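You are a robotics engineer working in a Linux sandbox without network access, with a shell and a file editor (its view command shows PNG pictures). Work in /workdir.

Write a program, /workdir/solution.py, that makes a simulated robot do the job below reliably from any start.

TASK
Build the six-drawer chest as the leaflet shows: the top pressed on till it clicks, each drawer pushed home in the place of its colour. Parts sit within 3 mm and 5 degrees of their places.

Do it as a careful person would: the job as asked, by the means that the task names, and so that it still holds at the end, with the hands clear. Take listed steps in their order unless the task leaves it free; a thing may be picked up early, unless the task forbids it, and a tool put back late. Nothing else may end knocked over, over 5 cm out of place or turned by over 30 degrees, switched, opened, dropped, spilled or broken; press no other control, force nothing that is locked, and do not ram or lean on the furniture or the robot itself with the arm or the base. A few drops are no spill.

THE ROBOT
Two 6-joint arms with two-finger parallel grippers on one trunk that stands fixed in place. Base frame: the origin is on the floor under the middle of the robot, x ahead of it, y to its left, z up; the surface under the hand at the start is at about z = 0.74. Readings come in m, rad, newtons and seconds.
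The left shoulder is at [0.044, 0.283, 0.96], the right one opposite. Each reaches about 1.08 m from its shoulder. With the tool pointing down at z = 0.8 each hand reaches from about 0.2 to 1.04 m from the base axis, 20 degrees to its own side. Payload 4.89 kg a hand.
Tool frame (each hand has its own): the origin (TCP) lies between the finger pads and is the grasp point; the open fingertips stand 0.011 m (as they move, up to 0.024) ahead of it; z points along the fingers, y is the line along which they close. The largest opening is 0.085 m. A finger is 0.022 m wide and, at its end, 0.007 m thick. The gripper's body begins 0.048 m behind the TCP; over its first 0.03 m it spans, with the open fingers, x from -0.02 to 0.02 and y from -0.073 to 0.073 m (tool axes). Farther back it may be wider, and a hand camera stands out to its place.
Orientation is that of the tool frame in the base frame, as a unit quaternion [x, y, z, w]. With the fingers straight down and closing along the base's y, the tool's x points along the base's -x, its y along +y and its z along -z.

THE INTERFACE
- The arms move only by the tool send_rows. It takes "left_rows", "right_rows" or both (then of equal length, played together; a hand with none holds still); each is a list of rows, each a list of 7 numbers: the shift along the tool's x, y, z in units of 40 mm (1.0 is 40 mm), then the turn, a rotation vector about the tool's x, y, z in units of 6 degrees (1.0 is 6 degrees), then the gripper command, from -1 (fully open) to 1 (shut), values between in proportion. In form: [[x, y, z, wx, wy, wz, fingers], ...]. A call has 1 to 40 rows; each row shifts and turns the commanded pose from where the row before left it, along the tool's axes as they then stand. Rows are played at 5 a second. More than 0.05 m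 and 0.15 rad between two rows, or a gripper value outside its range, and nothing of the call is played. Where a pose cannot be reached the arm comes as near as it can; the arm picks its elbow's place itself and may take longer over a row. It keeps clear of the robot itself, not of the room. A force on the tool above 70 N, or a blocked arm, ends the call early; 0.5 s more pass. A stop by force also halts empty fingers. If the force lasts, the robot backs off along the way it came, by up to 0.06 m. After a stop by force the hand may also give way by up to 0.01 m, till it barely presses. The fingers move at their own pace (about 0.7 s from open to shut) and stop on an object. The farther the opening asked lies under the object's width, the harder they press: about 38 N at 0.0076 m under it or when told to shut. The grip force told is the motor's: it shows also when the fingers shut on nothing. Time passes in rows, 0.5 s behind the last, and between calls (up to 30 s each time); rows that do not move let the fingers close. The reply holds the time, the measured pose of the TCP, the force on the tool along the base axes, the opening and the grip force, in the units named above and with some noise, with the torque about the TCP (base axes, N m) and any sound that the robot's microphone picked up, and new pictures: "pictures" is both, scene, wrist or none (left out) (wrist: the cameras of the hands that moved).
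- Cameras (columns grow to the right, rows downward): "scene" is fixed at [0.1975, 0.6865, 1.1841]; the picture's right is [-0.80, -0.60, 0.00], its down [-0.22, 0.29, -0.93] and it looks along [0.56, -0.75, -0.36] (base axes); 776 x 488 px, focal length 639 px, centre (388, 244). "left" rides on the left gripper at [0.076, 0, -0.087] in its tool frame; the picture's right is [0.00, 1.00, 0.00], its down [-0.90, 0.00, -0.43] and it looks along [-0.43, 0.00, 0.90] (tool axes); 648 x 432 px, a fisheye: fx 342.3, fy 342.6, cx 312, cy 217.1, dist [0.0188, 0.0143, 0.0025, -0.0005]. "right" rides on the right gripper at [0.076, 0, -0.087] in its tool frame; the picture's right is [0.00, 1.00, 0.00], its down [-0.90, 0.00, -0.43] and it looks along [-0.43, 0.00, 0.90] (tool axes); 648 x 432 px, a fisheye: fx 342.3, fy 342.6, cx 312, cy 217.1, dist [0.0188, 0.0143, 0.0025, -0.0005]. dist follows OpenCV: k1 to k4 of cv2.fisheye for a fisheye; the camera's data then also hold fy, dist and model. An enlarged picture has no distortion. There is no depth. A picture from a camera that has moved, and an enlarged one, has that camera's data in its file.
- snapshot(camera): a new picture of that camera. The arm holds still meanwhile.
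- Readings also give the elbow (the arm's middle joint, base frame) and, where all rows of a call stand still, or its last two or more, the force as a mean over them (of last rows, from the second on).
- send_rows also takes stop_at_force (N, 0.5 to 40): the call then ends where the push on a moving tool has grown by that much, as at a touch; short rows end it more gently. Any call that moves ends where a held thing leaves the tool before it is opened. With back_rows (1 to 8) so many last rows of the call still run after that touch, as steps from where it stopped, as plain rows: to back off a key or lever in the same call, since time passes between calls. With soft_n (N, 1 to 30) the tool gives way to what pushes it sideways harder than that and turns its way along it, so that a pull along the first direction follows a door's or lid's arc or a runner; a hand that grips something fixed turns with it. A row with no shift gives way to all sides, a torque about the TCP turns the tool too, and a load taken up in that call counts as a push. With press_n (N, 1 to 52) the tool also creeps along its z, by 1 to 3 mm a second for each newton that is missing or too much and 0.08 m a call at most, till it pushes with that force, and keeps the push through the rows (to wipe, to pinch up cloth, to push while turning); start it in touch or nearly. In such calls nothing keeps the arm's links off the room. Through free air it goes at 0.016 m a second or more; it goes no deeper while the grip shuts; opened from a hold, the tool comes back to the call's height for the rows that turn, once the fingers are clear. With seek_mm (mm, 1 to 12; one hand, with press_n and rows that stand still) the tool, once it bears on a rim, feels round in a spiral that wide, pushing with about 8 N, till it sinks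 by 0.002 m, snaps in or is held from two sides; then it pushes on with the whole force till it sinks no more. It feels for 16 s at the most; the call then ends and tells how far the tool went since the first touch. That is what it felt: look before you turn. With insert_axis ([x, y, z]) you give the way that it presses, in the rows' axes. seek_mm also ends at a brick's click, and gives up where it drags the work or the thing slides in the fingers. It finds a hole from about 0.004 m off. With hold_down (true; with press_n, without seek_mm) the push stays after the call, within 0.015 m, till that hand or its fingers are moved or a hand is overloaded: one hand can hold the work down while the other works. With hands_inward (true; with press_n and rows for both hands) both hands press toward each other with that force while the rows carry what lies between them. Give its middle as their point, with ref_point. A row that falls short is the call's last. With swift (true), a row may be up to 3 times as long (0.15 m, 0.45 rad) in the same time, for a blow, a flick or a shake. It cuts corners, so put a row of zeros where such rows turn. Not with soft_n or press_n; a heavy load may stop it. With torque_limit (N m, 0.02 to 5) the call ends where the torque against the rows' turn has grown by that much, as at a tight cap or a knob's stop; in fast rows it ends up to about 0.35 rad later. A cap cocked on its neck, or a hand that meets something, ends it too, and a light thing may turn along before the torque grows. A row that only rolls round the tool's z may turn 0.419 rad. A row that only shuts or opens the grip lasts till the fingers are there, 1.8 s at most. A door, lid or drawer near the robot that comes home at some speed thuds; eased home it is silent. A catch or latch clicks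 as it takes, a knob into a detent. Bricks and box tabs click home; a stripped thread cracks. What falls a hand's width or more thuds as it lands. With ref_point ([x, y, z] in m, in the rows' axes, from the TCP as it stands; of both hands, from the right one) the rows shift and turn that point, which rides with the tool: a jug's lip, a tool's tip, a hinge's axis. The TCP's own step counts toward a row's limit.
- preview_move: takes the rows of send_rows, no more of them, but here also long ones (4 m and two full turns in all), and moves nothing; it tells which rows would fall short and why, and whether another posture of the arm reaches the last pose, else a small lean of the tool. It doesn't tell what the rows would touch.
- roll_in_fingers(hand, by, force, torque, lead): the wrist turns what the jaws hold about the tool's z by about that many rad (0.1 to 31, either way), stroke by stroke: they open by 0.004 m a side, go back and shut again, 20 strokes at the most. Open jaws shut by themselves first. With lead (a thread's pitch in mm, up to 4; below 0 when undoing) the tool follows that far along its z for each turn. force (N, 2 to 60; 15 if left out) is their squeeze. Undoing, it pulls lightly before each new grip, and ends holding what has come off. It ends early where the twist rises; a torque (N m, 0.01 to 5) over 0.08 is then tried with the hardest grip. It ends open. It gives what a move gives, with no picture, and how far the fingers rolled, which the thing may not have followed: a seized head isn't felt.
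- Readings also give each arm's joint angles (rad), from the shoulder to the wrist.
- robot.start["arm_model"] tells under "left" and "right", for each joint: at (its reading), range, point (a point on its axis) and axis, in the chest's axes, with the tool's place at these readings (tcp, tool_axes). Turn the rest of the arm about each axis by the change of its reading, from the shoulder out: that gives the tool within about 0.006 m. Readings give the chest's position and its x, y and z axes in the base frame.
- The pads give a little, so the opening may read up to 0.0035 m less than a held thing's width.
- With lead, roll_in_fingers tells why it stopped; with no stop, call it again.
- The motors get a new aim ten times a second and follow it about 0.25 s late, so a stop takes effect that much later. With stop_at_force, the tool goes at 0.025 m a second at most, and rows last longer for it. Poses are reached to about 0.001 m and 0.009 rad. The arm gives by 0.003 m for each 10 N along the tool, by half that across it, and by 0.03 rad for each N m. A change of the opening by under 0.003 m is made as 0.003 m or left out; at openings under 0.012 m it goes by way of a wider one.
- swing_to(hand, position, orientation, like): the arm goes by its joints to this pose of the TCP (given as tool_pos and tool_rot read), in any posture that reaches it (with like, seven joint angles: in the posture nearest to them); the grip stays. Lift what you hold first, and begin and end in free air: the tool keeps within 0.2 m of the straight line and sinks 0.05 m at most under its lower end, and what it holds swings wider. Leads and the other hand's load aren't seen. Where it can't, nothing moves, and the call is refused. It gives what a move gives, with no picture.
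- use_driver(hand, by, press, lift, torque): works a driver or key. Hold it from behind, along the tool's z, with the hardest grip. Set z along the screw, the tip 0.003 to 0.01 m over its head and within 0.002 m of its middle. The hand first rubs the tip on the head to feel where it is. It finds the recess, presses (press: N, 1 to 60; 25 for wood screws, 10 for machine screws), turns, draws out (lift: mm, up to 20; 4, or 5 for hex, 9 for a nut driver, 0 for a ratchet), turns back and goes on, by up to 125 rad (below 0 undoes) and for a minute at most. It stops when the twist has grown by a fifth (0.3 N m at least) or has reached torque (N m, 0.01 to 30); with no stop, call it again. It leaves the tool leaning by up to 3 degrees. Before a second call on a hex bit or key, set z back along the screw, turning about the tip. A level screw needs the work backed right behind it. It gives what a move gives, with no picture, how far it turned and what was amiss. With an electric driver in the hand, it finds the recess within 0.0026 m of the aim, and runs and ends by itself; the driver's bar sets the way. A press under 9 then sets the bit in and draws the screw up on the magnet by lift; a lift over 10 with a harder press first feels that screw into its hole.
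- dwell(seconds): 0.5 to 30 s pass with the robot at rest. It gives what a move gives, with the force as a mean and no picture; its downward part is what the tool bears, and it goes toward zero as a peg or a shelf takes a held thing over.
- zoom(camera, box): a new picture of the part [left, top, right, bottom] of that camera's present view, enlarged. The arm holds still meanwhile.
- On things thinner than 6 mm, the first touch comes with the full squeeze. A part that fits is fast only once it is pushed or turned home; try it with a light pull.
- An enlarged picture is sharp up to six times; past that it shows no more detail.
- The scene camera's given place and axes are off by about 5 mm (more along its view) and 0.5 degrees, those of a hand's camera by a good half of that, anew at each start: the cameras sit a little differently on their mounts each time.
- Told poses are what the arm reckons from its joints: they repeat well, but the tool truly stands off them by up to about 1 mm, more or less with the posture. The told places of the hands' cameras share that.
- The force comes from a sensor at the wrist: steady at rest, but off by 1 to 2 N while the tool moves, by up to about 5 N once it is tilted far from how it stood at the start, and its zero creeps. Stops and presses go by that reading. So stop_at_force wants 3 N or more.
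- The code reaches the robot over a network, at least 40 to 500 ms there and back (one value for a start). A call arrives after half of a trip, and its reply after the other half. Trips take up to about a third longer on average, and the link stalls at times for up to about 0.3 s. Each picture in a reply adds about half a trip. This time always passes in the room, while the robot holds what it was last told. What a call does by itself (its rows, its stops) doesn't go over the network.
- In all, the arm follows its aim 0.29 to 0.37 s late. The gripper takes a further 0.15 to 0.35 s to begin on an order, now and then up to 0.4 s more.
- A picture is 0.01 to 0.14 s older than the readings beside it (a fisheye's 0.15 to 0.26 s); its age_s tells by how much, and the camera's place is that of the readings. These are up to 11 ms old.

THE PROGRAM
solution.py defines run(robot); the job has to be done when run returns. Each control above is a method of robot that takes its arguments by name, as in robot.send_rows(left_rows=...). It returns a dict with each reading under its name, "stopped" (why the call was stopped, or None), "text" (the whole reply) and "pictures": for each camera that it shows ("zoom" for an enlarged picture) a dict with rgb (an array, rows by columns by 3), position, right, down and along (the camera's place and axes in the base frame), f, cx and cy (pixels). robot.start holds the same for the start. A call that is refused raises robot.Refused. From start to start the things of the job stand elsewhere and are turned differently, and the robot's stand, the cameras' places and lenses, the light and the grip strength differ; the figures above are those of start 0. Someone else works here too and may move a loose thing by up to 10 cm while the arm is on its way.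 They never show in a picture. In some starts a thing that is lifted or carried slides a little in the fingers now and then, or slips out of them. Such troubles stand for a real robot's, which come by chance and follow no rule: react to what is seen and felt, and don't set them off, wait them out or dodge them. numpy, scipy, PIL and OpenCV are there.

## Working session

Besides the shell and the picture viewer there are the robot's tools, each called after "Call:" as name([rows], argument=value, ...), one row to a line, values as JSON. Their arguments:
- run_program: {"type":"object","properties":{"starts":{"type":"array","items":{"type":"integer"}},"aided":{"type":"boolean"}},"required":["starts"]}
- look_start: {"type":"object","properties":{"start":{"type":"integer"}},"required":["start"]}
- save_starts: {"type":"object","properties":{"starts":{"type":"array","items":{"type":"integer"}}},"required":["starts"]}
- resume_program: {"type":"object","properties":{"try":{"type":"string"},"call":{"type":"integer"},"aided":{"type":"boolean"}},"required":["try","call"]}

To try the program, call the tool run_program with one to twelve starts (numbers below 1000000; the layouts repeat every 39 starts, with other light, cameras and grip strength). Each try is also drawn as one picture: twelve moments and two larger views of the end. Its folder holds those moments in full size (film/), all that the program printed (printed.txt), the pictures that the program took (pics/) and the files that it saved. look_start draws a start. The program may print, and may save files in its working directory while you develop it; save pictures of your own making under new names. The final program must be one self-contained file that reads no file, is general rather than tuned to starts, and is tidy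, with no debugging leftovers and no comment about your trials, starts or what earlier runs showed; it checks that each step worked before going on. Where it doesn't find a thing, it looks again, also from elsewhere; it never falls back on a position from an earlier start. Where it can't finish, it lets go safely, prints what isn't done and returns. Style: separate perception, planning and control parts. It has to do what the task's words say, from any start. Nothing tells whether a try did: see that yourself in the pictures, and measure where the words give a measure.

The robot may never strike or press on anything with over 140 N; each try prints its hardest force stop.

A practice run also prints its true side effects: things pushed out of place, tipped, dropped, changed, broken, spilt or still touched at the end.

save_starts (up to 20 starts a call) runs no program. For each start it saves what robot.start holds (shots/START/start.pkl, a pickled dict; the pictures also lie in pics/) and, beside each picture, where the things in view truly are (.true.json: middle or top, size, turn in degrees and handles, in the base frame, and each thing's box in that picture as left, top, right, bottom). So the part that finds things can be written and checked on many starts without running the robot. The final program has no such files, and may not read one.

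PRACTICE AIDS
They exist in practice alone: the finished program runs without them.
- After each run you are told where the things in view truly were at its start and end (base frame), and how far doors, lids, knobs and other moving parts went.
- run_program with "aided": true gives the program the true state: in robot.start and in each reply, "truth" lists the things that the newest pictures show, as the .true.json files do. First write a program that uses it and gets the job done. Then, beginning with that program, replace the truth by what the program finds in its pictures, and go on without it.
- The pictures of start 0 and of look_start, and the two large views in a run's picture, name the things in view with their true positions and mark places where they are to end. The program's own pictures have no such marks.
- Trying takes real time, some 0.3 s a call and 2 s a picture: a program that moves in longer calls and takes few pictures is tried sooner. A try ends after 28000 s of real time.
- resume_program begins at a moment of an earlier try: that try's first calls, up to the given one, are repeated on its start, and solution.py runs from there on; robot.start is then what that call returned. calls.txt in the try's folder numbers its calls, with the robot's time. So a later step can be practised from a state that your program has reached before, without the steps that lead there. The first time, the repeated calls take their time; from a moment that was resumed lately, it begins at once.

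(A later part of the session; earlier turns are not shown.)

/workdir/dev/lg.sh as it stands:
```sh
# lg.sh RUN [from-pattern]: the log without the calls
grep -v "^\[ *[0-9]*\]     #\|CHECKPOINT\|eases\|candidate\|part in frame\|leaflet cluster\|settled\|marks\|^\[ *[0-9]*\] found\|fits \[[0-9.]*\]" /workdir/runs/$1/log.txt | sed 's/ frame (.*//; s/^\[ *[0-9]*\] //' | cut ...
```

View /tmp/m.png

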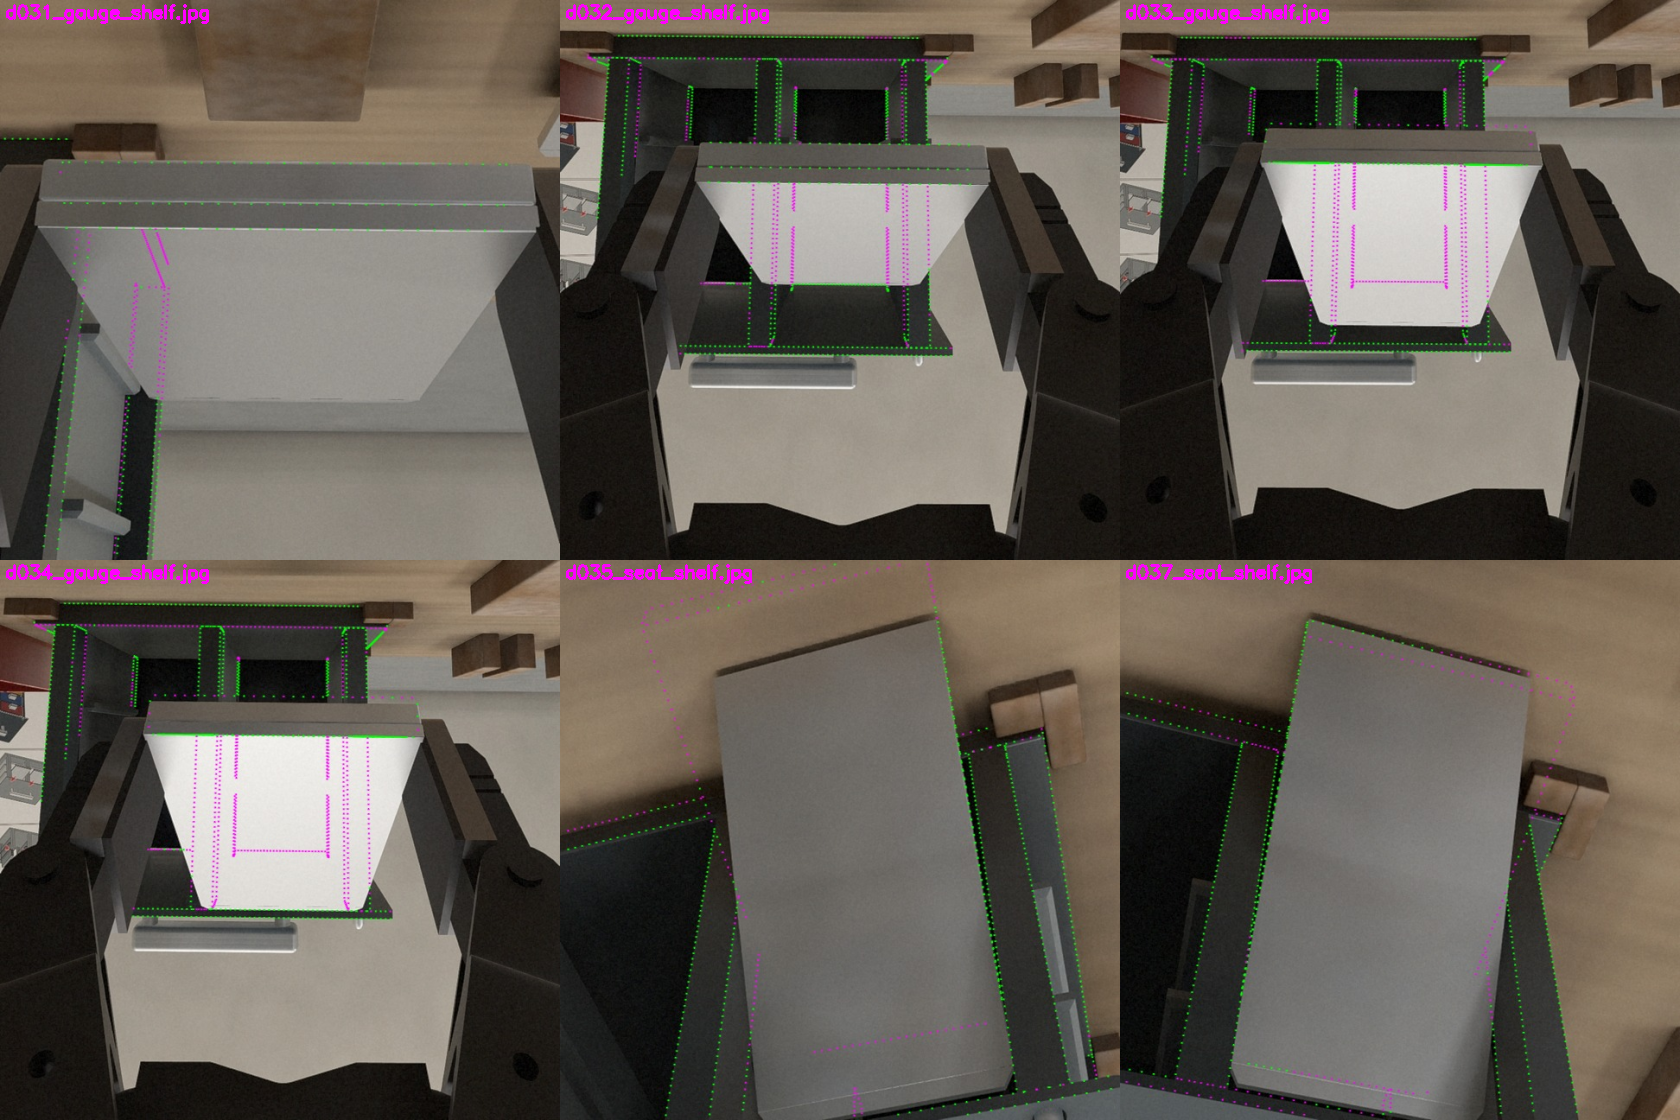

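```bash
cd /workdir; cat src/p2_perception.py
```

```text
# ======================================================================================
# Perception
# ======================================================================================

def told_pose(picture):
    axes = np.array([picture["right"], picture["down"], picture["along"]]).T
    return pose(1000 * np.asarray(picture["position"]), Rotation.from_matrix(axes).as_matrix())


def colour_masks(rgb):
    """Where a picture is clearly red, yellow or blue; where it is tinted so, even under glare; where grey or white."""
    red, green, blue = cv2.GaussianBlur(rgb, (0, 0), 0.8).astype(np.float32).transpose(2, 0, 1) + 4
    masks = {"red": (red > 1.55 * green) & (blue > 0.6 * green) & (red > 1.4 * blue),
             "yellow": (red < 1.7 * green) & (blue < 0.58 * green),
             "blue": (blue > 1.3 * red) & (blue > 1.15 * green),
             "grey": (red < 1.3 * blue) & (blue < 1.45 * red)}
    masks["tinted"] = (masks["red"] | (blue < 0.68 * green) | ((red > 1.12 * green) & (blue > 0.9 * green))
                       | ((blue > 1.14 * red) & (blue > 1.06 * green)))
    masks["white"] = masks["grey"] & (blue > min(np.median(red), 150))
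    return masks


class Camera:
    """The camera on one hand, and how it truly sits on its mount."""

    def __init__(self, robot, hand, tool):
        self.robot, self.hand = robot, hand
        self.lens = robot.snapshot(camera=hand)["pictures"][hand]
        self.on_tool = inverse(tool) @ told_pose(self.lens)
        self.mount_error = np.eye(4)

    def fisheye_pixels(self, tool, points):
        local = transform(inverse(tool @ self.on_tool @ self.mount_error), points)
        radius = np.hypot(local[:, 0], local[:, 1]) + 1e-9
        angle = np.arctan2(radius, local[:, 2])
        bent = angle * np.polyval([*self.lens["dist"][::-1], 1], angle ** 2)
        focal, centre = (self.lens["f"], self.lens["fy"]), (self.lens["cx"], self.lens["cy"])
        return local[:, :2] * (bent / radius)[:, None] * focal + centre

    def look(self, tool, points, blockers):
        """An enlarged picture of the points, as far as they are in view."""
        height, width = self.lens["rgb"].shape[:2]
        pixels = np.clip(self.fisheye_pixels(tool, points), 0, (width, height))
        low, high = pixels.min(0), pixels.max(0)
        size = np.minimum(np.maximum(high - low + 12, 64), (width, height))
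        corner = np.clip((low + high - size) / 2, 0, (width, height) - size)
        box = [int(value) for value in (*corner, *(corner + size))]
        return View(self.robot.zoom(camera=self.hand, box=box)["pictures"]["zoom"], self, blockers)


class View:
    """An undistorted picture with its camera's pose, and the grippers that may stand in it."""

    DIRECTIONS = 8

    def __init__(self, picture, camera, blockers):
        self.rgb, self.camera, self.blockers = np.ascontiguousarray(picture["rgb"]), camera, blockers
        self.focal, self.centre = picture["f"], np.array([picture["cx"], picture["cy"]])
        self.told = told_pose(picture)
        self.arm_error = np.eye(4)
        self.colours = colour_masks(self.rgb)

    @property
    def pose(self):
        return self.told @ self.camera.mount_error @ self.arm_error

    def project(self, points):
        """The points' pixels, and whether they lie within the picture."""
        to_camera, (height, width, _) = inverse(self.pose), self.rgb.shape
        local = to_camera[:3, :3] @ np.reshape(points, (-1, 3)).T + to_camera[:3, 3:]
        columns, rows = pixels = self.focal * local[:2] / np.maximum(local[2], 1) + self.centre[:, None]
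        inside = (local[2] > 20) & (columns > 4) & (columns < width - 4) & (rows > 4) & (rows < height - 4)
        return pixels.T.reshape(*points.shape[:-1], 2), inside.reshape(points.shape[:-1])

    def ray(self, pixel):
        return unit(np.insert((pixel - self.centre) / self.focal, 2, 1, axis=-1) @ self.pose[:3, :3].T)

    def tones(self, blur):
        """The picture, smoothed, on a scale where dark and light edges count alike."""
        return cv2.GaussianBlur(20 * np.sqrt(self.rgb.astype(np.float32) + 8), (0, 0), blur)

    def edge_distances(self):
        """For each direction of edge, how far each pixel lies from such an edge, in quarters of a pixel."""
        slopes = np.array([cv2.Sobel(self.tones(1), cv2.CV_32F, *order) for order in ((1, 0), (0, 1))])
        strongest = (slopes ** 2).sum(0).argmax(2)[None, ..., None]
        across, down = np.take_along_axis(slopes, strongest, 3)[..., 0]
        edges = cv2.Canny(across.astype(np.int16), down.astype(np.int16), 16, 28, L2gradient=True) > 0
        direction = np.degrees(np.arctan2(down, across)) + 90
        chosen = (edges & (np.abs(wrap(2 * (direction - angle))) < 44)
                  for angle in np.arange(self.DIRECTIONS) * 180 / self.DIRECTIONS)
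        return np.array([cv2.convertScaleAbs(cv2.distanceTransform(np.uint8(~each), cv2.DIST_L2, 3).clip(0, 99), alpha=4)
                         for each in chosen])

    def corners(self):
        """Where two straight edges meet: the ray to each such corner, and the normals of the planes through its edges."""
        tones = np.uint8(np.clip(self.tones(0.6) - 70, 0, 255))
        found = [cv2.createLineSegmentDetector().detect(tones[..., channel].copy())[0] for channel in (0, 2)]
        ends = np.vstack([np.zeros((0, 1, 4)), *(each for each in found if each is not None)]).reshape(-1, 2, 2) + 0.5
        ends = ends[np.linalg.norm(ends[:, 1] - ends[:, 0], axis=1) > 18]
        ends = np.vstack([ends, ends[:, ::-1]])
        along = unit(ends[:, 1] - ends[:, 0])
        meeting = np.linalg.norm(ends[:, None, 0] - ends[:, 0], axis=2) < 13
        pairs = np.argwhere(meeting & (along @ (along[:, ::-1] * (1, -1)).T > 0.3))
        planes = unit(np.cross(self.ray(ends[:, 0]), self.ray(ends[:, 1])))[pairs]
        return unit(np.cross(planes[:, 0], planes[:, 1])), planes

    def edges_across(self, pixels, normals, reach, blur):
        """The strongest edges along each normal: their offsets in pixels, and their strengths up to 1."""
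        steps = np.arange(-reach, reach + 1)
        profile = 0
        for aside in (-2, 0, 2):
            spots = pixels + aside * normals[:, ::-1] * (1, -1) - 0.5
            spots = np.float32(spots[:, None] + steps[:, None] * normals[:, None])
            profile = profile + cv2.remap(self.tones(blur), spots[..., 0], spots[..., 1], cv2.INTER_LINEAR,
                                          borderMode=cv2.BORDER_REPLICATE) / 3
        slope = np.linalg.norm(profile[:, 2:] - profile[:, :-2], axis=2) / 2
        before, here, after = slope[:, :-2], slope[:, 1:-1], slope[:, 2:]
        peak = (here > before) & (here >= after) & (here > 1.8 / np.sqrt(blur))
        offsets = steps[2:-2] + peak * 0.5 * (before - after) / np.minimum(before - 2 * here + after, -1e-6)
        strengths = peak * here / (here + 5)
        best = np.argsort(-strengths, axis=1)[:, :6]
        return np.take_along_axis(offsets, best, 1), np.take_along_axis(strengths, best, 1)


class Sighting:
    """The edges of one body that one view should show."""

    def __init__(self, view, body, others, edges=None):
        self.view, self.body = view, body
        edges = body.shape.edges if edges is None else edges
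        edges = edges[view.project(transform(body.pose, edges[:, :3]))[1]]
        solids = Boxes.joined([view.blockers, *(each.solid for each in {body, *others})])
        self.edges = edges[~solids.hide(transform(body.pose, edges[:, :3]), view.pose[:3, 3])]

    def measure(self, scale):
        """Looks for edges within a few times scale of where the body's pose puts them.

        Gives for each edge point its place, the direction in space across the edge, the offsets
        of the edges found along it, their strengths and how exactly they can be told.
        """
        view = self.view
        points = transform(self.body.pose, self.edges[:, :3])
        rays = points - view.pose[:3, 3]
        across = np.cross(rays, self.edges[:, 3:] @ self.body.pose[:3, :3].T)
        across /= np.linalg.norm(across, axis=1, keepdims=True) + 1e-9
        normals = across @ view.pose[:3, :2]
        normals /= np.linalg.norm(normals, axis=1, keepdims=True) + 1e-9
        pixels, inside = view.project(points)
        density = np.maximum(((view.project(points + 0.01 * across)[0] - pixels) * normals).sum(1) / 0.01, 0.05)
        typical = scale * np.median(density)
        offsets, strengths = view.edges_across(pixels, normals, int(max(6, 3 * typical + 3)), max(1, round(typical / 4)))
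        return points, across, offsets / density[:, None], strengths * inside[:, None], np.maximum(scale, 0.6 / density)


def count_edges(body, views, others, edges, scale):
    """How many edge points of a body the views show where its pose puts them, and how many they should show."""
    found = total = 0
    for view in views:
        sighting = Sighting(view, body, others, edges)
        if len(sighting.edges):
            _, _, offsets, strengths, widths = sighting.measure(scale)
            found += ((np.abs(offsets) < 1.6 * widths[:, None]) & (strengths > 0)).any(1).sum()
            total += len(offsets)
    return found, total


def support(body, views, others=(), edges=None, least=0.3):
    """The share of the body's visible edges that the views bear out.

    It is lessened where less than the share least of all the edges is visible.
    """
    edges = body.shape.edges if edges is None else edges
    found, total = count_edges(body, views, others, edges, 0.2)
    return found / max(total, least * len(edges))


def refine(views, bodies, freedom, scales, others=(), arm_error=(0.5, 0.05), mount_error=None):
    """Moves bodies so that their edges fall on those in the views.

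    freedom maps each body that may move to the spreads of its shift and turn (own axes) and the
    point that it turns about; the other bodies only help to place the views. Each view may be
    off by arm_error, and with mount_error the cameras' mounts are calibrated as well.
    """
    priors = {body: spreads for body, (spreads, _) in freedom.items()}
    priors.update({view: np.repeat(arm_error, 3) for view in views})
    if mount_error:
        priors.update({view.camera: np.repeat(mount_error, 3) for view in views})
    slots = {key: slice(6 * index, 6 * index + 6) for index, key in enumerate(priors)}
    stiffness = np.concatenate(list(priors.values())) ** -2.0
    total = np.zeros(len(stiffness))
    for view in views:
        view.arm_error = np.eye(4)

    def leverage(matrix, points, across):
        return np.hstack([across @ matrix[:3, :3],
                          np.radians(np.cross(points - matrix[:3, 3], across) @ matrix[:3, :3])])

    for stage, scale in enumerate(scales):
        if stage % 3 == 0:
            sightings = [Sighting(view, body, [*bodies, *others]) for view in views for body in bodies]
            sightings = [sighting for sighting in sightings if len(sighting.edges)]
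        if not sightings:
            return
        blocks = []
        for sighting in sightings:
            view, body = sighting.view, sighting.body
            points, across, *found = sighting.measure(scale)
            slopes = np.zeros((len(points), len(total)))
            if body in freedom:
                slopes[:, slots[body]] = leverage(body.pose @ pose(freedom[body][1]), points, across)
            for key in {view, view.camera} & set(slots):
                slopes[:, slots[key]] = -leverage(view.pose, points, across)
            blocks.append((slopes, *found))
        step = robust_step(*map(np.concatenate, zip(*blocks)), stiffness, total)
        total += step
        for key, slot in slots.items():
            motion = pose(step[slot][:3]) @ turn(*step[slot][3:])
            if key in freedom:
                key.pose = key.pose @ about(freedom[key][1], motion)
            elif key in views:
                key.arm_error = key.arm_error @ motion
            else:
                key.mount_error = key.mount_error @ motion


def robust_step(slopes, offsets, strengths, widths, stiffness, total):
    """Least squares in which each edge point leans on the found edges that suit it best."""
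    step = np.zeros(len(total))
    for _ in range(8):
        shares = strengths * np.exp(-0.5 * ((offsets - (slopes @ step)[:, None]) / widths[:, None]) ** 2)
        shares /= shares.sum(1, keepdims=True) + 0.05
        weights = 0.1 / widths ** 2      # neighbouring points on an edge are far from independent
        normal = slopes.T @ (slopes * (weights * shares.sum(1))[:, None]) + np.diag(stiffness)
        step = np.linalg.solve(normal, slopes.T @ (weights * (shares * offsets).sum(1)) - stiffness * total)
    return step


def placed(points, poses):
    """The points under each of many poses."""
    moved = poses[:, :3].reshape(-1, 4) @ np.insert(points, 3, 1, axis=1).T
    return moved.reshape(len(poses), 3, len(points)).swapaxes(1, 2)


def colour_scores(shape, look, poses, view):
    """For each pose, the share of the shape's inner points that have the look."""
    pixels, inside = view.project(placed(shape.inner, poses))
    columns, rows = (pixels.T * inside.T).astype(int)
    return (view.colours[look][rows, columns] & inside.T).mean(0)


def outline_scores(outline, poses, view, tolerance):
    """For each pose, how much of the outline lies within tolerance of an edge that runs the same way."""
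    points = outline[:, :3]
    pixels, inside = view.project(placed(points, poses))
    across, down = (view.project(placed(points + outline[:, 3:6], poses))[0] - pixels).T
    direction = np.rint(np.arctan2(down, across, dtype=np.float32) * (View.DIRECTIONS / np.pi)).astype(int)
    eyes = np.einsum("nk,nkj->jn", view.pose[:3, 3] - poses[:, :3, 3], poses[:, :3, :3])
    facing = np.logical_or(*(normals @ eyes > (normals * points).sum(1, keepdims=True)
                             for normals in (outline[:, 6:9], outline[:, 9:12])))
    columns, rows = (pixels.T * inside.T).astype(int)
    apart = view.edge_distances[direction % View.DIRECTIONS, rows, columns]
    apart = apart * np.float32(np.linalg.norm(eyes.T - points[0], axis=1) / (4 * view.focal * tolerance))
    return (np.exp(-0.5 * apart ** 2) * (inside.T & facing)).sum(0) / (facing.sum(0) + 1)


def rank_poses(shape, batches, views, fallen=False):
    """The more promising of many poses, which come in batches; the best first.

    A level pose is judged by the view that suits it best, a fallen one by all that face it, and two
    at least must. Shelves are shiny: they look white only as long as they lie level.
    """
    def scores(poses, score):
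        table = np.zeros((len(views), len(poses)))
        for view, row in zip(views, table):
            shown = np.flatnonzero(view.project(placed(shape.centre[None], poses)[:, 0])[1])
            if fallen:
                shown = shown[faces(view, shape, poses[shown])]
< truncated lines 281-314 >
... poses at the height of middle, all over a region.

    They lie wherever the views show the shape's look and none of the other bodies stands.
    """
    spots = grid(spread(half_size[0], 4), spread(half_size[1], 4), (0,)) + middle
    centres = spots + (0, 0, shape.centre[2])
    coloured = np.zeros(len(spots), bool)
    for view in views:
        pixels, inside = view.project(centres)
        columns, rows = (pixels.T * inside).astype(int)
        coloured |= inside & (cv2.dilate(np.uint8(view.colours[shape.look]), np.ones((9, 9)))[rows, columns] > 0)
    spots = spots[coloured & (Boxes.joined(other.hull for other in others).distances(centres) > 7)]
    for yaw in yaws:
        poses = np.tile(turn(z=yaw) @ shift(*-shape.centre[:2]), (len(spots), 1, 1))
        poses[:, :3, 3] += spots
        yield poses


COARSE_TO_FINE = (3, 2, 1.3, 0.8, 0.5, 0.3, 0.2)
FIXED = 1e-3
LYING = (6, 6, 1.0, FIXED, FIXED, 6)
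STANDING = (6, 6, 1.0, 1.5, 0.3, 6)
FOUND = 0.6                         # the least support of a part that counts as seen
FOUND_FACE = 0.75                   # the same for the outer face of a part in its place
FOUND_FALLEN = 0.7                  # the same for a part that may lie anyhow
LEANING = 6.0                       # how far such a part may seem to reach into what it leans on
FOUND_LEVEL = {DRAWER: 0.68, SHELF: 0.8, TOP: 0.8}      # less may mean that such a part does not lie level


def resting_freedom(body):
    return {body: (STANDING if body.shape in (UPRIGHT, BACK) else LYING, body.shape.centre * (1, 1, 0))}


def showing(body, views):
    return [view for view in views if view.project(transform(body.pose, body.shape.inner))[1].mean() > 0.6]


def fit_resting(body, views, others, arm_error=(0.5, 0.05), least=0.3):
    """Refines the pose of a part that rests on the board; gives its support.

    A drawer's two ends are much alike: it has to fit clearly better one way round than the other.
    """
    def fit(start):
        guess = Body(body.shape, start)
        refine(views, [guess], resting_freedom(guess), COARSE_TO_FINE, others, arm_error)
        return support(guess, views, others, least=least), guess.pose

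    fits, margin = [fit(body.pose)], np.inf
    if body.shape is DRAWER:
        same, opposite, reversal = fits, [], about(DRAWER.centre, turn(z=180))
        for along in (0, -8, 8):
            same += [fit(body.pose @ shift(along))] if along else []
            opposite += [fit(same[0][1] @ reversal @ shift(along + x)) for x in (-1, 1.5)]
            margin = abs(max(rating for rating, _ in same) - max(rating for rating, _ in opposite))
            if margin > 0.08:
                break
        fits = same + opposite
    debug_print("    resting fits", [round(float(each[0]), 2) for each in fits])  # DBG
    rating, body.pose = max(fits, key=lambda each: each[0])
    return rating * (margin > 0.05)


def fit_to_chest(part, spreads, pivot, starts, chest, views, others):
    """Refines where a part and the chest are, one against the other; gives the part's support.

    The starting poses are tried in turn till one fits well; else the best is kept.
    """
    freedom = {part: (spreads, pivot), chest: ((1, 1, 0.6, FIXED, FIXED, 0.4), (0, 0, 0))}
    datum, fits = chest.pose, []
    for start in starts:
        part.pose, chest.pose = start, datum
        refine(views, [part, chest], freedom, (*COARSE_TO_FINE, 0.12, 0.12), others)
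        fits.append((support(part, views, [chest, *others], least=0.08), part.pose, chest.pose))
        if fits[-1][0] >= 0.8:
            break
    debug_print("    fits", [round(float(fit[0]), 2) for fit in fits])  # DBG
    rating, part.pose, chest.pose = max(fits, key=lambda fit: fit[0])
    return rating


def fit_held(part, tool, outward, chest, views, others):
    """Fits a held part, which can slide along the pads and turn about their normal, but hardly otherwise.

    The holding hand's own camera has a pinched sheet edge-on, and alone tells nothing of such a slide.
    """
    def starts():
        yield expected
        turned = np.array([about(in_part[:3, 3], turn(*angle * normal)) for angle in spread(30, 2)])
        slid = np.array([pose(way) for way in grid(spread(60, 3), spread(15, 3)) @ (np.cross(normal, outward), outward)])
        poses = expected @ (turned[:, None] @ slid).reshape(-1, 4, 4)
        scores = sum(outline_scores(part.shape.outline[:120], poses, view, 1.5) for view in views)
        yield from itertools.islice(distinct(part.shape, poses[np.argsort(-scores)], 5), 5)

    expected, in_part = part.pose, inverse(part.pose) @ tool
    normal = np.abs(in_part[:3, 1]).round()
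    edge_on = len(views) == 1 and part.shape in (BACK, TOP, SHELF) and normal @ part.shape.normal
    slide, twist = (FIXED, FIXED) if edge_on else (3.0, 4.0)
    spreads = (*np.where(normal, 0.4, slide), *np.where(normal, twist, 0.6))
    return fit_to_chest(part, spreads, in_part[:3, 3], [expected] if edge_on else starts(), chest, views, others)


def fit_inserted(part, seat, outward, distances, chest, views, others):
    """Fits a part that stands out of its seat by about one of the distances; tells whether it is there.

    The chest's own edges lend support to the sides of a part that is not, so its outer face has to show.
    """
    starts = [chest.pose @ seat @ pose(distance * outward) for distance in distances]
    spreads = (*np.maximum((0.5, 1.0, 0.3), 4 * np.abs(outward)), 0.6, 0.6, 0.8)
    rating = fit_to_chest(part, spreads, part.shape.centre, starts, chest, views, others)
    face = support(part, views, [chest, *others], part.shape.outer_edges(outward, 3.1), least=0.4)
    debug_print("    seen", round(rating, 2), "face", round(face, 2))  # DBG
    return rating >= FOUND and face >= FOUND_FACE


def drawer_colour(body, views):
    inside = transform(body.pose, grid(range(2, 112, 4), range(-26, 27, 4), (15,)))
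    votes = np.zeros(len(DRAWER_COLOURS))
    for view in views:
        pixels, shown = view.project(inside)
        columns, rows = pixels[shown].astype(int).T
        votes += [view.colours[colour][rows, columns].sum() for colour in DRAWER_COLOURS]
    return DRAWER_COLOURS[votes.argmax()]


def find(shape, views, batches, count, others=(), likely=(), arm_error=(0.5, 0.05)):
    """Up to count parts of one kind that rest at the likely poses or near any in the batches, where no other part does."""
    poses, found = np.array([*likely, *rank_poses(shape, batches, views)]), []
    for attempt in range(count + len(likely) + 6):
        if len(found) == count or not len(poses):
            break
        body = Body(shape, poses[0])
        rating = fit_resting(body, showing(body, views), others, arm_error)
        debug_print("  candidate", body.name, describe(body.pose), round(rating, 2))  # DBG
        ends = placed(shape.inner[[0, -1]], poses)
        poses = poses[np.linalg.norm(ends - ends[0], axis=2).max(1) > (12 if attempt >= len(likely) else 0)]
        if rating >= FOUND_LEVEL.get(shape, FOUND) and stands_free(body, [*others, *found]):
            identify(body, views, others)
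            found.append(body)
            poses = poses[body.hull.distances(placed(shape.centre[None], poses)[:, 0]) > 7]
    return found


def stands_free(body, others, overlap=2.5):
    """Whether a body takes up no space that others do, and is not one of them seen anew."""
    return (body.solid.clearance(Boxes.joined(other.solid for other in others)) > -overlap
            and all(np.linalg.norm(body.centre - other.centre) > 10 for other in others if other.shape is body.shape))


def identify(body, views, others):
    """Tells a drawer's colour, and the front of a top or a shelf."""
    if body.shape is DRAWER:
        body.colour = drawer_colour(body, views)
    elif len(body.shape.marks):
        right_way_round(body, views, others)


def space_corners(views):
    """A pose at each right-angled corner that the views agree on, with x and y along its edges."""
    frames = [np.zeros((0, 4, 4))]
    for first, second in itertools.permutations(views, 2):
        (rays, planes), (other_rays, other_planes) = first.corners, second.corners
        base = second.pose[:3, 3] - first.pose[:3, 3]
        if not 40 < np.linalg.norm(base) < 450:
            continue
        mine, theirs = np.nonzero(np.abs(unit(np.cross(rays, base)) @ other_rays.T) < 0.004)
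        rays, planes, other_rays, other_planes = rays[mine], planes[mine], other_rays[theirs], other_planes[theirs]
        across = np.cross(rays, other_rays)
        depths = (np.cross(base, other_rays) * across).sum(1) / ((across ** 2).sum(1) + 1e-9)
        # The edge whose two planes cross more steeply fixes the other one, which is square to it.
        crossed = np.cross(planes, other_planes)
        steepness = np.linalg.norm(crossed, axis=2, keepdims=True)
        edges = unit(np.where(steepness > steepness[:, ::-1], crossed, np.cross(crossed[:, ::-1], planes)))
        edges *= np.sign((np.cross(rays[:, None], edges) * planes).sum(2, keepdims=True))
        agreement = (unit(np.cross(other_rays[:, None], edges)) * other_planes).sum(2).min(1)
        good = (depths > 150) & (depths < 750) & (steepness.max((1, 2)) > 0.1) & (agreement > np.cos(np.radians(3)))
        frames.append([pose(first.pose[:3, 3] + depth * ray, np.array([*pair, np.cross(*pair)]).T)
                       for depth, ray, pair in zip(depths[good], rays[good], edges[good])] or frames[0])
    frames = np.concatenate(frames)
    cells = np.rint(frames[:, :3] * (8, 8, 0, 1 / 3)).reshape(-1, 12)
    _, firsts, votes = np.unique(cells, axis=0, return_index=True, return_counts=True)
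    return frames[firsts[votes > 1]]


def fit_fallen(body, views, others):
    """Refines the pose of a part that may lie anyhow; gives its support, which needs its length and its width."""
    views = [view for view in views if faces(view, body.shape, body.pose[None])[0]]
    if len(views) < 2:
        return 0.0
    refine(views, [body], {body: ((6,) * 6, body.shape.centre)}, COARSE_TO_FINE, others)
    edges = body.shape.edges
    return np.sqrt(np.prod([support(body, views, others, edges[edges[:, 3 + axis] > 0.999], least=0.6)
                            for axis in np.flatnonzero(body.shape.normal == 0)]))


def fallen_candidates(shape, views, corners, others):
    """What may be a fallen part with one of the corners; each is given with its support."""
    def above_table(poses):
        return poses[placed(shape.inner, poses)[..., 2].min(1) > TABLE_HEIGHT - 3]

    poses = rank_poses(shape, (above_table(corners @ inverse(each)) for each in shape.corners), views, fallen=True)
    for _ in range(18):
        if len(poses):
            body = Body(shape, poses[0])
            if stands_free(body, others, 2 * LEANING):
                rating = fit_fallen(body, views, others)
                debug_print("  fallen?", body.name, describe(body.pose), round(rating, 2), stands_free(body, others, LEANING))  # DBG
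                if rating > FOUND_FALLEN - 0.2 and stands_free(body, others, LEANING):
                    yield rating, body
            middles, normals = placed(shape.hull.centres[:1], poses)[:, 0], poses[:, :3, :3] @ shape.normal
            poses = poses[(np.linalg.norm(middles - middles[0], axis=1) > 10) | (np.abs(normals @ normals[0]) < 0.97)]


def right_way_up(body, views, others):
    """Fits a fallen part, whose outline is much the same four ways round; gives its support."""
    def evidence(guess):
        rating = fit_fallen(guess, views, others)
        found, total = count_edges(guess, views, others, shape.all_edges, 0.4)
        debug_print("  way up", describe(guess.pose), round(rating, 2), found, total - found)  # DBG
        return found - 3 * (total - found), rating, guess.pose

    shape = body.shape
    fit_fallen(body, views, others)
    guesses = [Body(shape, body.pose @ motion) for motion in (np.eye(4), *shape.half_turns)]
    _, rating, best = max(map(evidence, guesses), key=lambda each: each[0])
    body.pose = max((best @ motion for motion in shape.symmetries), key=lambda each: each[0, 0] + 2 * each[2, 2])
    identify(body, views, others)
    return rating


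def right_way_round(body, views, others):
    """Turns a top or a shelf end for end if its marks show at the other end; tells if they showed."""
    reversed_pose = body.pose @ about(body.shape.centre, turn(z=180))
    ratings = [support(Body(body.shape, each), views, others, body.shape.marks, least=0.5)
               for each in (body.pose, reversed_pose)]
    debug_print("  marks", body.name, np.round(ratings, 2))  # DBG
    if ratings[1] > ratings[0] + 0.25:
        body.pose = reversed_pose
    return abs(ratings[1] - ratings[0]) > 0.25


def read_leaflet(view, least_fill):
    """Finds the drawing of the finished chest: six fronts in two columns, two of each colour.

    Gives the colours by row from the bottom and by column from the left, and the drawing's
    pixel; or None.
    """
    masks = np.array([view.colours[colour] for colour in DRAWER_COLOURS])
    coloured = cv2.morphologyEx(np.uint8(masks.any(0)), cv2.MORPH_OPEN, np.ones((2, 2)))
    joint = int(view.focal / 100) + 1
    count, labels = cv2.connectedComponents(cv2.dilate(coloured, np.ones((joint, joint))))
    up = view.pose[2, :2] / np.linalg.norm(view.pose[2, :2])
    right = np.array([-up[1], up[0]])
    best_fill, best = least_fill, None
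    for label in range(1, count):
        pixels = np.argwhere((labels == label) & (coloured > 0))[:, ::-1]
        if len(pixels) < 250 or not masks[:, pixels[:, 1], pixels[:, 0]].any(1).all():
            continue
        corners = [pixels[np.argmax(pixels @ (across * right + height * up))]
                   for across, height in ((-1, -1), (1, -1), (1, 1), (-1, 1))]
        if not 0.8 < np.linalg.norm(corners[1] - corners[0]) / (np.linalg.norm(corners[3] - corners[0]) + 1) < 2.2:
            continue
        warp = cv2.getPerspectiveTransform(np.float32(corners), np.float32([(0, 0), (60, 0), (60, 60), (0, 60)]))
        fills = np.array([cv2.warpPerspective(np.float32(mask), warp, (60, 60)).reshape(3, 20, 2, 30).mean((1, 3))
                          for mask in masks])
        winners = fills.argmax(0)
        fill = (2 * fills.max(0) - fills.sum(0)).min()
        debug_print("  leaflet cluster", pixels.mean(0).round(), len(pixels), winners.tolist(), round(fill, 2))  # DBG
        if fill > best_fill and (np.bincount(winners.ravel(), minlength=3) == 2).all():
            best_fill, best = fill, ([[DRAWER_COLOURS[index] for index in row] for row in winners], np.mean(corners, 0))
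    return best


def triangulate(sightlines):
    """The point nearest to some lines, each given by a point and a direction."""
    across = [np.eye(3) - np.outer(direction, direction) for _, direction in sightlines]
    return np.linalg.solve(sum(across), sum(matrix @ point for matrix, (point, _) in zip(across, sightlines)))
```

```bash
cd /workdir; cat dev/replay.py; cat dev/lib.py; cat src/dbg.py; for f in runs/02[3-8]_start*/log.txt; do grep -A1 -E "^\[ *[0-9]+\]     fits \[[0-9.]+, " $f | grep -B1 gauge | grep -v "^--" | paste - - | sed "s|^|$(echo $f | cut -d/ -f2) |" | sed 's/ frame (.*//; s/\[ *[0-9]*\] *//g'; done | cut -c1-170
```

```text
"""offline replay of the fits of a (non-resumed) run"""
exec(open('/workdir/dev/lib.py').read())
import re, os
def load_state(run,n):
    st=pickle.load(open(f'/workdir/runs/{run}/state_{n:04d}.pkl','rb'))
    sc=Scene(); bodies=[Body(SHAPES()[a],p,c,s) for a,p,c,s in st['bodies']]
    sc.frame,sc.parts,sc.colours,sc.datum=bodies[0],bodies[1:],st['colours'],st['datum']
    sc.leaflet=Boxes(*st['leaflet']); cams={}
    for h,v in st['arms'].items(): cams[h]=FakeCam(); cams[h].mount_error=v[2]
    return sc,cams,st,bodies
def zoom_map(run):
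    calls=[int(l.split()[0]) for l in open(f'/workdir/runs/{run}/calls.txt') if l.strip().endswith('zoom')]
    files=sorted(zooms(run),key=lambda f:int(os.path.basename(f).split('_')[0]))
    return dict(zip(calls[-len(files):],files))
def events(run):
    """(kind, name, step title, [(call, hand, gap)], previous checkpoint, next 'placed' checkpoint, line)"""
    lines=open(f'/workdir/runs/{run}/log.txt').read().split('\n'); out=[]; n=0; gap={}; hand=None; title=None; prev=None
    zs=zoom_map(run)
    for i,l in enumerate(lines):
        m=re.search(r'#(\d+) t=\d+ (\w+) .* gap ([\d.]+)',l)
        if m: n=int(m[1]); hand=m[2]; gap[hand]=float(m[3]); continue
        m=re.search(r'CHECKPOINT call (\d+)',l)
        if m: prev=int(m[1])
        m=re.search(r'STEP (the .*) (\w+)$',l)
        if m: title=m[1]
        m=re.search(r'\]   (seat|gauge|still there) ([a-z ]+) [\d.]+',l)
        if m:
            calls=[]
            while n+1 in zs and (not calls or m[1]=='gauge'): n+=1; calls.append(n)
            nxt=next((int(re.search(r'call (\d+)',k)[1]) for k in lines[i:] if 'CHECKPOINT' in k and 'placed' in k),None)
            out.append(dict(kind=m[1],name=m[2],title=title,calls=calls,gap=dict(gap),hand=hand,prev=prev,next=nxt,line=l))
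    return out
def views_of(run,e,cams,holder=None):
    zs=zoom_map(run); first=holder or e['hand']; hands=[first,'left' if first=='right' else 'right']
    vs=[loadv(zs[c],cams[h],e['gap'].get(h,85)) for c,h in zip(e['calls'],hands)]
    B=Boxes.joined(v.blockers for v in vs)
    for v in vs: v.blockers=B
    return vs
def held_by(st): return next(h for h,v in st['arms'].items() if v[3] is not None)
"""offline access to the program's parts"""
import glob, json, sys, pickle, time
for _f in sorted(glob.glob('/workdir/src/p[0-9]_*.py'))+['/workdir/src/dbg.py']:
    exec(compile(open(_f).read(), _f, 'exec'))
np.set_printoptions(precision=2, suppress=True, linewidth=160)
class FakeCam:
    def __init__(s, c=None):
        s.mount_error = np.eye(4) if c is None else pose(np.array(c[:3])*1000) @ turn(*np.degrees(c[3:]))
ON_TOOL = pose((76,0,-87), Rotation.from_matrix(np.array([[0,1,0],[-.9026,0,-.4305],[-.4305,0,.9026]]).T).as_matrix())
def loadv(path, cam, gap=85):
    d = json.load(open(path.replace('.png', '.json'))); d['rgb'] = cv2.imread(path)[:, :, ::-1].copy()
    v = View(d, cam, None); v.tool = v.told @ inverse(ON_TOOL); v.blockers = gripper_boxes(gap).at(v.tool); return v
def tile(ims, cols, out='/tmp/m.png', size=None):
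    if size: ims=[cv2.resize(i,(size,size*i.shape[0]//i.shape[1]),interpolation=cv2.INTER_AREA) for i in ims]
    h=max(i.shape[0] for i in ims); w=max(i.shape[1] for i in ims)
    ims=[cv2.copyMakeBorder(i,0,h-i.shape[0]+3,0,w-i.shape[1]+3,cv2.BORDER_CONSTANT) for i in ims]
    while len(ims)%cols: ims.append(ims[0]*0)
    cv2.imwrite(out,np.vstack([np.hstack(ims[i:i+cols]) for i in range(0,len(ims),cols)]))
def debug_print(*a): print(*a)
def zooms(run): return sorted(glob.glob(f'/workdir/runs/{run}/pics/*_zoom.png'))
import time as _time, warnings; warnings.filterwarnings("ignore", "Gimbal")
_T0 = _time.time()
def debug_print(*a):
    with open("log.txt", "a") as f: print(f"[{_time.time()-_T0:4.0f}]", *a, file=f)
def describe(m):
    return "(%.2f %.2f %.2f | %.2f %.2f %.2f)" % (*m[:3, 3], *Rotation.from_matrix(m[:3, :3]).as_euler("xyz", degrees=True))
_N = [0]
def overlay(view, bodies, others=()):
    im = ((view.rgb[:, :, ::-1] / 255.) ** 0.8 * 255).astype(np.uint8).copy()
    for b in bodies:
        s = Sighting(view, b, [*bodies, *others])
        if not len(s.edges): continue
        pts, across, off, st, w = s.measure(0.2)
        ok = ((np.abs(off) < 1.6 * w[:, None]) & (st > 0)).any(1)
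        for q, k in zip(view.project(pts)[0], ok):
            cv2.circle(im, tuple(((q - 0.5) * 16).astype(int)), 8, (0, 255, 0) if k else (255, 0, 255), -1, cv2.LINE_AA, 4)
    return im
def debug_draw(tag, views, bodies, others=()):
    _N[0] += 1
    if not views: return
    cv2.imwrite(f"d{_N[0]:03d}_{tag.replace(' ', '_')}.jpg", np.hstack([overlay(v, bodies, others) for v in views]), [cv2.IMWRITE_JPEG_QUALITY, 92])
import pickle as _pickle, base64 as _b64
VERBOSE = [False]
def debug_reply(arm, reply):
    extra = [l for l in reply["text"].split("\n") if not l.startswith(("left_", "right_", "time:", "chest ", "left joints allow", "right joints allow"))]
    extra = [l for l in extra if not l.startswith("stops so far")]
    if any("leant" in l for l in extra): print("LEANT", arm.robot.n, extra)
    if VERBOSE[0] or extra or reply["stopped"]:
        d, a = offset(arm.aim, arm.tool)
        debug_print(f"    #{arm.robot.n} t={reply['time']:.0f}", arm.hand, arm.tool[:3, 3].round(1), "err", (arm.tool[:3, 3] - arm.aim[:3, 3]).round(1), a.round(1), "F", arm.force.round(1), "T", reply[arm.hand + "_ft_torque"], "gap", round(arm.opening, 1), "|", " / ".join(extra)[:400])
class Counting:
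    def __init__(s, robot, n=0):
        s._r = robot; s.n = n; s.start = dict(robot.start); s.Refused = robot.Refused; s.last = robot.start
    def __getattr__(s, name):
        f = getattr(s._r, name)
        def call(*a, **k):
            s.n += 1; s.last = f(*a, **k); return s.last
        return call
SHAPES = lambda: {s.name: s for s in (FRAME, UPRIGHT, BACK, TOP, SHELF, DRAWER)}
def checkpoint(b, tag):
    sc = b.scene; bodies = sc.bodies
    st = dict(n=b.robot.n, tag=tag, bodies=[(x.shape.name, x.pose, x.colour, x.seat) for x in bodies], colours=sc.colours, datum=sc.datum, homes=[(x.shape.name, x.pose, x.colour) for x in sc.homes],
              leaflet=(sc.leaflet.centres, sc.leaflet.axes, sc.leaflet.halves), model=b.robot.start["arm_model"], taken={h: a.taken_from for h, a in b.arms.items()},
              arms={h: (a.aim, a.command, a.camera.mount_error, bodies.index(a.held) if a.held else None, a.in_hand, a.grip and (a.grip.tool, a.grip.width, a.grip.opening, a.grip.outward)) for h, a in b.arms.items()})
    _pickle.dump(st, open(f"state_{b.robot.n:04d}.pkl", "wb"))
    debug_print(f"CHECKPOINT call {b.robot.n} t={b.robot.last.get('time')} {tag}")
def restore(builder, st):
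    b = builder.cell
    bodies = [Body(SHAPES()[n], p, c, s) for n, p, c, s in st["bodies"]]
    sc = b.scene; sc.frame, sc.parts, sc.colours, sc.leaflet, sc.surveyed = bodies[0], bodies[1:], st["colours"], Boxes(*st["leaflet"]), True
    sc.datum = st.get("datum", sc.frame.pose)
    sc.homes = [Body(SHAPES()[n], p, c) for n, p, c in st["homes"]]
    sc.stands = Boxes.joined(Boxes.spanning(STANDS.get(home.shape, [])).at(home.pose) for home in sc.homes)
    for h, (aim, cmd, me, held, inh, grip) in st["arms"].items():
        a = b.arms[h]; a.aim, a.command, a.camera.mount_error, a.in_hand = aim, cmd, me, inh
        a.grip = grip and Grip(*grip)
        a.taken_from = st.get("taken", {}).get(h)
        a.held = bodies[held] if held is not None else None
    for step in leaflet_steps(sc.colours):
        for part in sc.built_in():
            if part.shape is step.shape and np.linalg.norm(part.seat[:3, 3] - step.seat[:3, 3]) < 6:
                part.seat = step.seat; builder.done[step.title] = b.right, part
STATE = None
STOP_AT_TROUBLE = False
def debug_robot(robot):
    r = Counting(robot, STATE["n"] if STATE else 0)
    if STATE: r.start["arm_model"] = STATE["model"]
    return r
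024_start40 fits [0.8, 0.8, 0.8]	gauge back sheet 0.8 moved (0.38 -0.11 -0.27 | -0.08 -0.16 -0.02)
024_start42 fits [0.5, 0.91]	gauge shelf 0.91 moved (6.45 0.27 -35.07 | 0.38 -17.24 -0.12)
024_start42 fits [0.75, 0.75, 0.75, 0.75, 0.75, 0.7]	gauge shelf 0.75 moved (1.03 -0.67 -0.41 | 0.49 -0.40 0.10)
024_start50 fits [0.4, 0.32, 0.41, 0.25, 0.31, 0.42]	gauge shelf 0.42 moved (-0.27 9.11 0.44 | 0.19 0.09 0.11)
024_start50 fits [0.17, 0.26, 0.21, 0.16, 0.23, 0.23]	gauge shelf 0.26 moved (0.30 -10.49 -19.42 | 20.12 0.32 0.15)
024_start50 fits [0.21, 0.24, 0.28, 0.16, 0.18, 0.21]	gauge shelf 0.28 moved (-0.18 -10.86 -19.60 | 20.15 0.38 -0.13)
024_start53 fits [0.57, 0.95]	gauge back sheet 0.95 moved (8.64 0.37 -6.65 | 0.29 -4.02 -0.35)
024_start54 fits [0.63, 1.0]	gauge shelf 1.0 moved (1.72 -0.14 3.36 | -0.02 20.96 -0.00)
025_start48 fits [0.8, 0.8, 0.8, 0.8, 0.8, 0.8]	gauge back sheet 0.8 moved (-1.51 -1.31 -0.26 | -0.49 0.36 0.30)
025_start50 fits [0.65, 0.65, 0.59, 0.65, 0.66, 0.48]	gauge shelf 0.66 moved (-1.17 0.92 3.83 | -0.49 1.90 -0.43)
025_start50 fits [0.69, 0.69, 0.69, 0.68, 0.69, 0.59]	gauge shelf 0.69 moved (0.16 0.02 0.48 | -0.12 0.47 0.16)
025_start50 fits [0.77, 0.82]	gauge shelf 0.82 moved (7.85 -1.48 -0.14 | -0.08 -0.19 -0.00)
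025_start50 fits [0.79, 0.35, 1.0]	gauge shelf 1.0 moved (5.37 -0.02 2.00 | -0.10 19.00 -0.01)
025_start50 fits [0.48, 0.76, 0.9]	gauge shelf 0.9 moved (-19.12 -0.04 -4.81 | 0.14 2.63 -0.04)
025_start50 fits [0.33, 0.33, 0.51, 0.43, 0.86]	gauge shelf 0.86 moved (7.67 0.14 -0.16 | -0.19 -28.89 0.31)
025_start50 fits [0.68, 0.99]	gauge shelf 0.99 moved (1.73 0.14 3.08 | -0.25 25.43 -0.01)
028_start79 fits [0.74, 0.36, 0.99]	gauge shelf 0.99 moved (11.58 0.03 -3.53 | 0.11 19.83 -0.03)
028_start79 fits [0.32, 0.89]	gauge shelf 0.89 moved (-3.02 -0.03 -2.94 | 0.12 -0.50 -0.02)
028_start83 fits [0.33, 0.95]	gauge yellow drawer 0.95 moved (-0.67 -0.10 -2.57 | -0.15 3.64 0.07)
028_start83 fits [0.29, 0.97]	gauge red drawer 0.97 moved (-0.84 0.13 -18.23 | 0.22 -10.96 0.06)
028_start84 fits [0.76, 0.76, 0.88]	gauge shelf 0.88 moved (0.04 1.05 -0.82 | -0.01 -0.23 -0.19)
```

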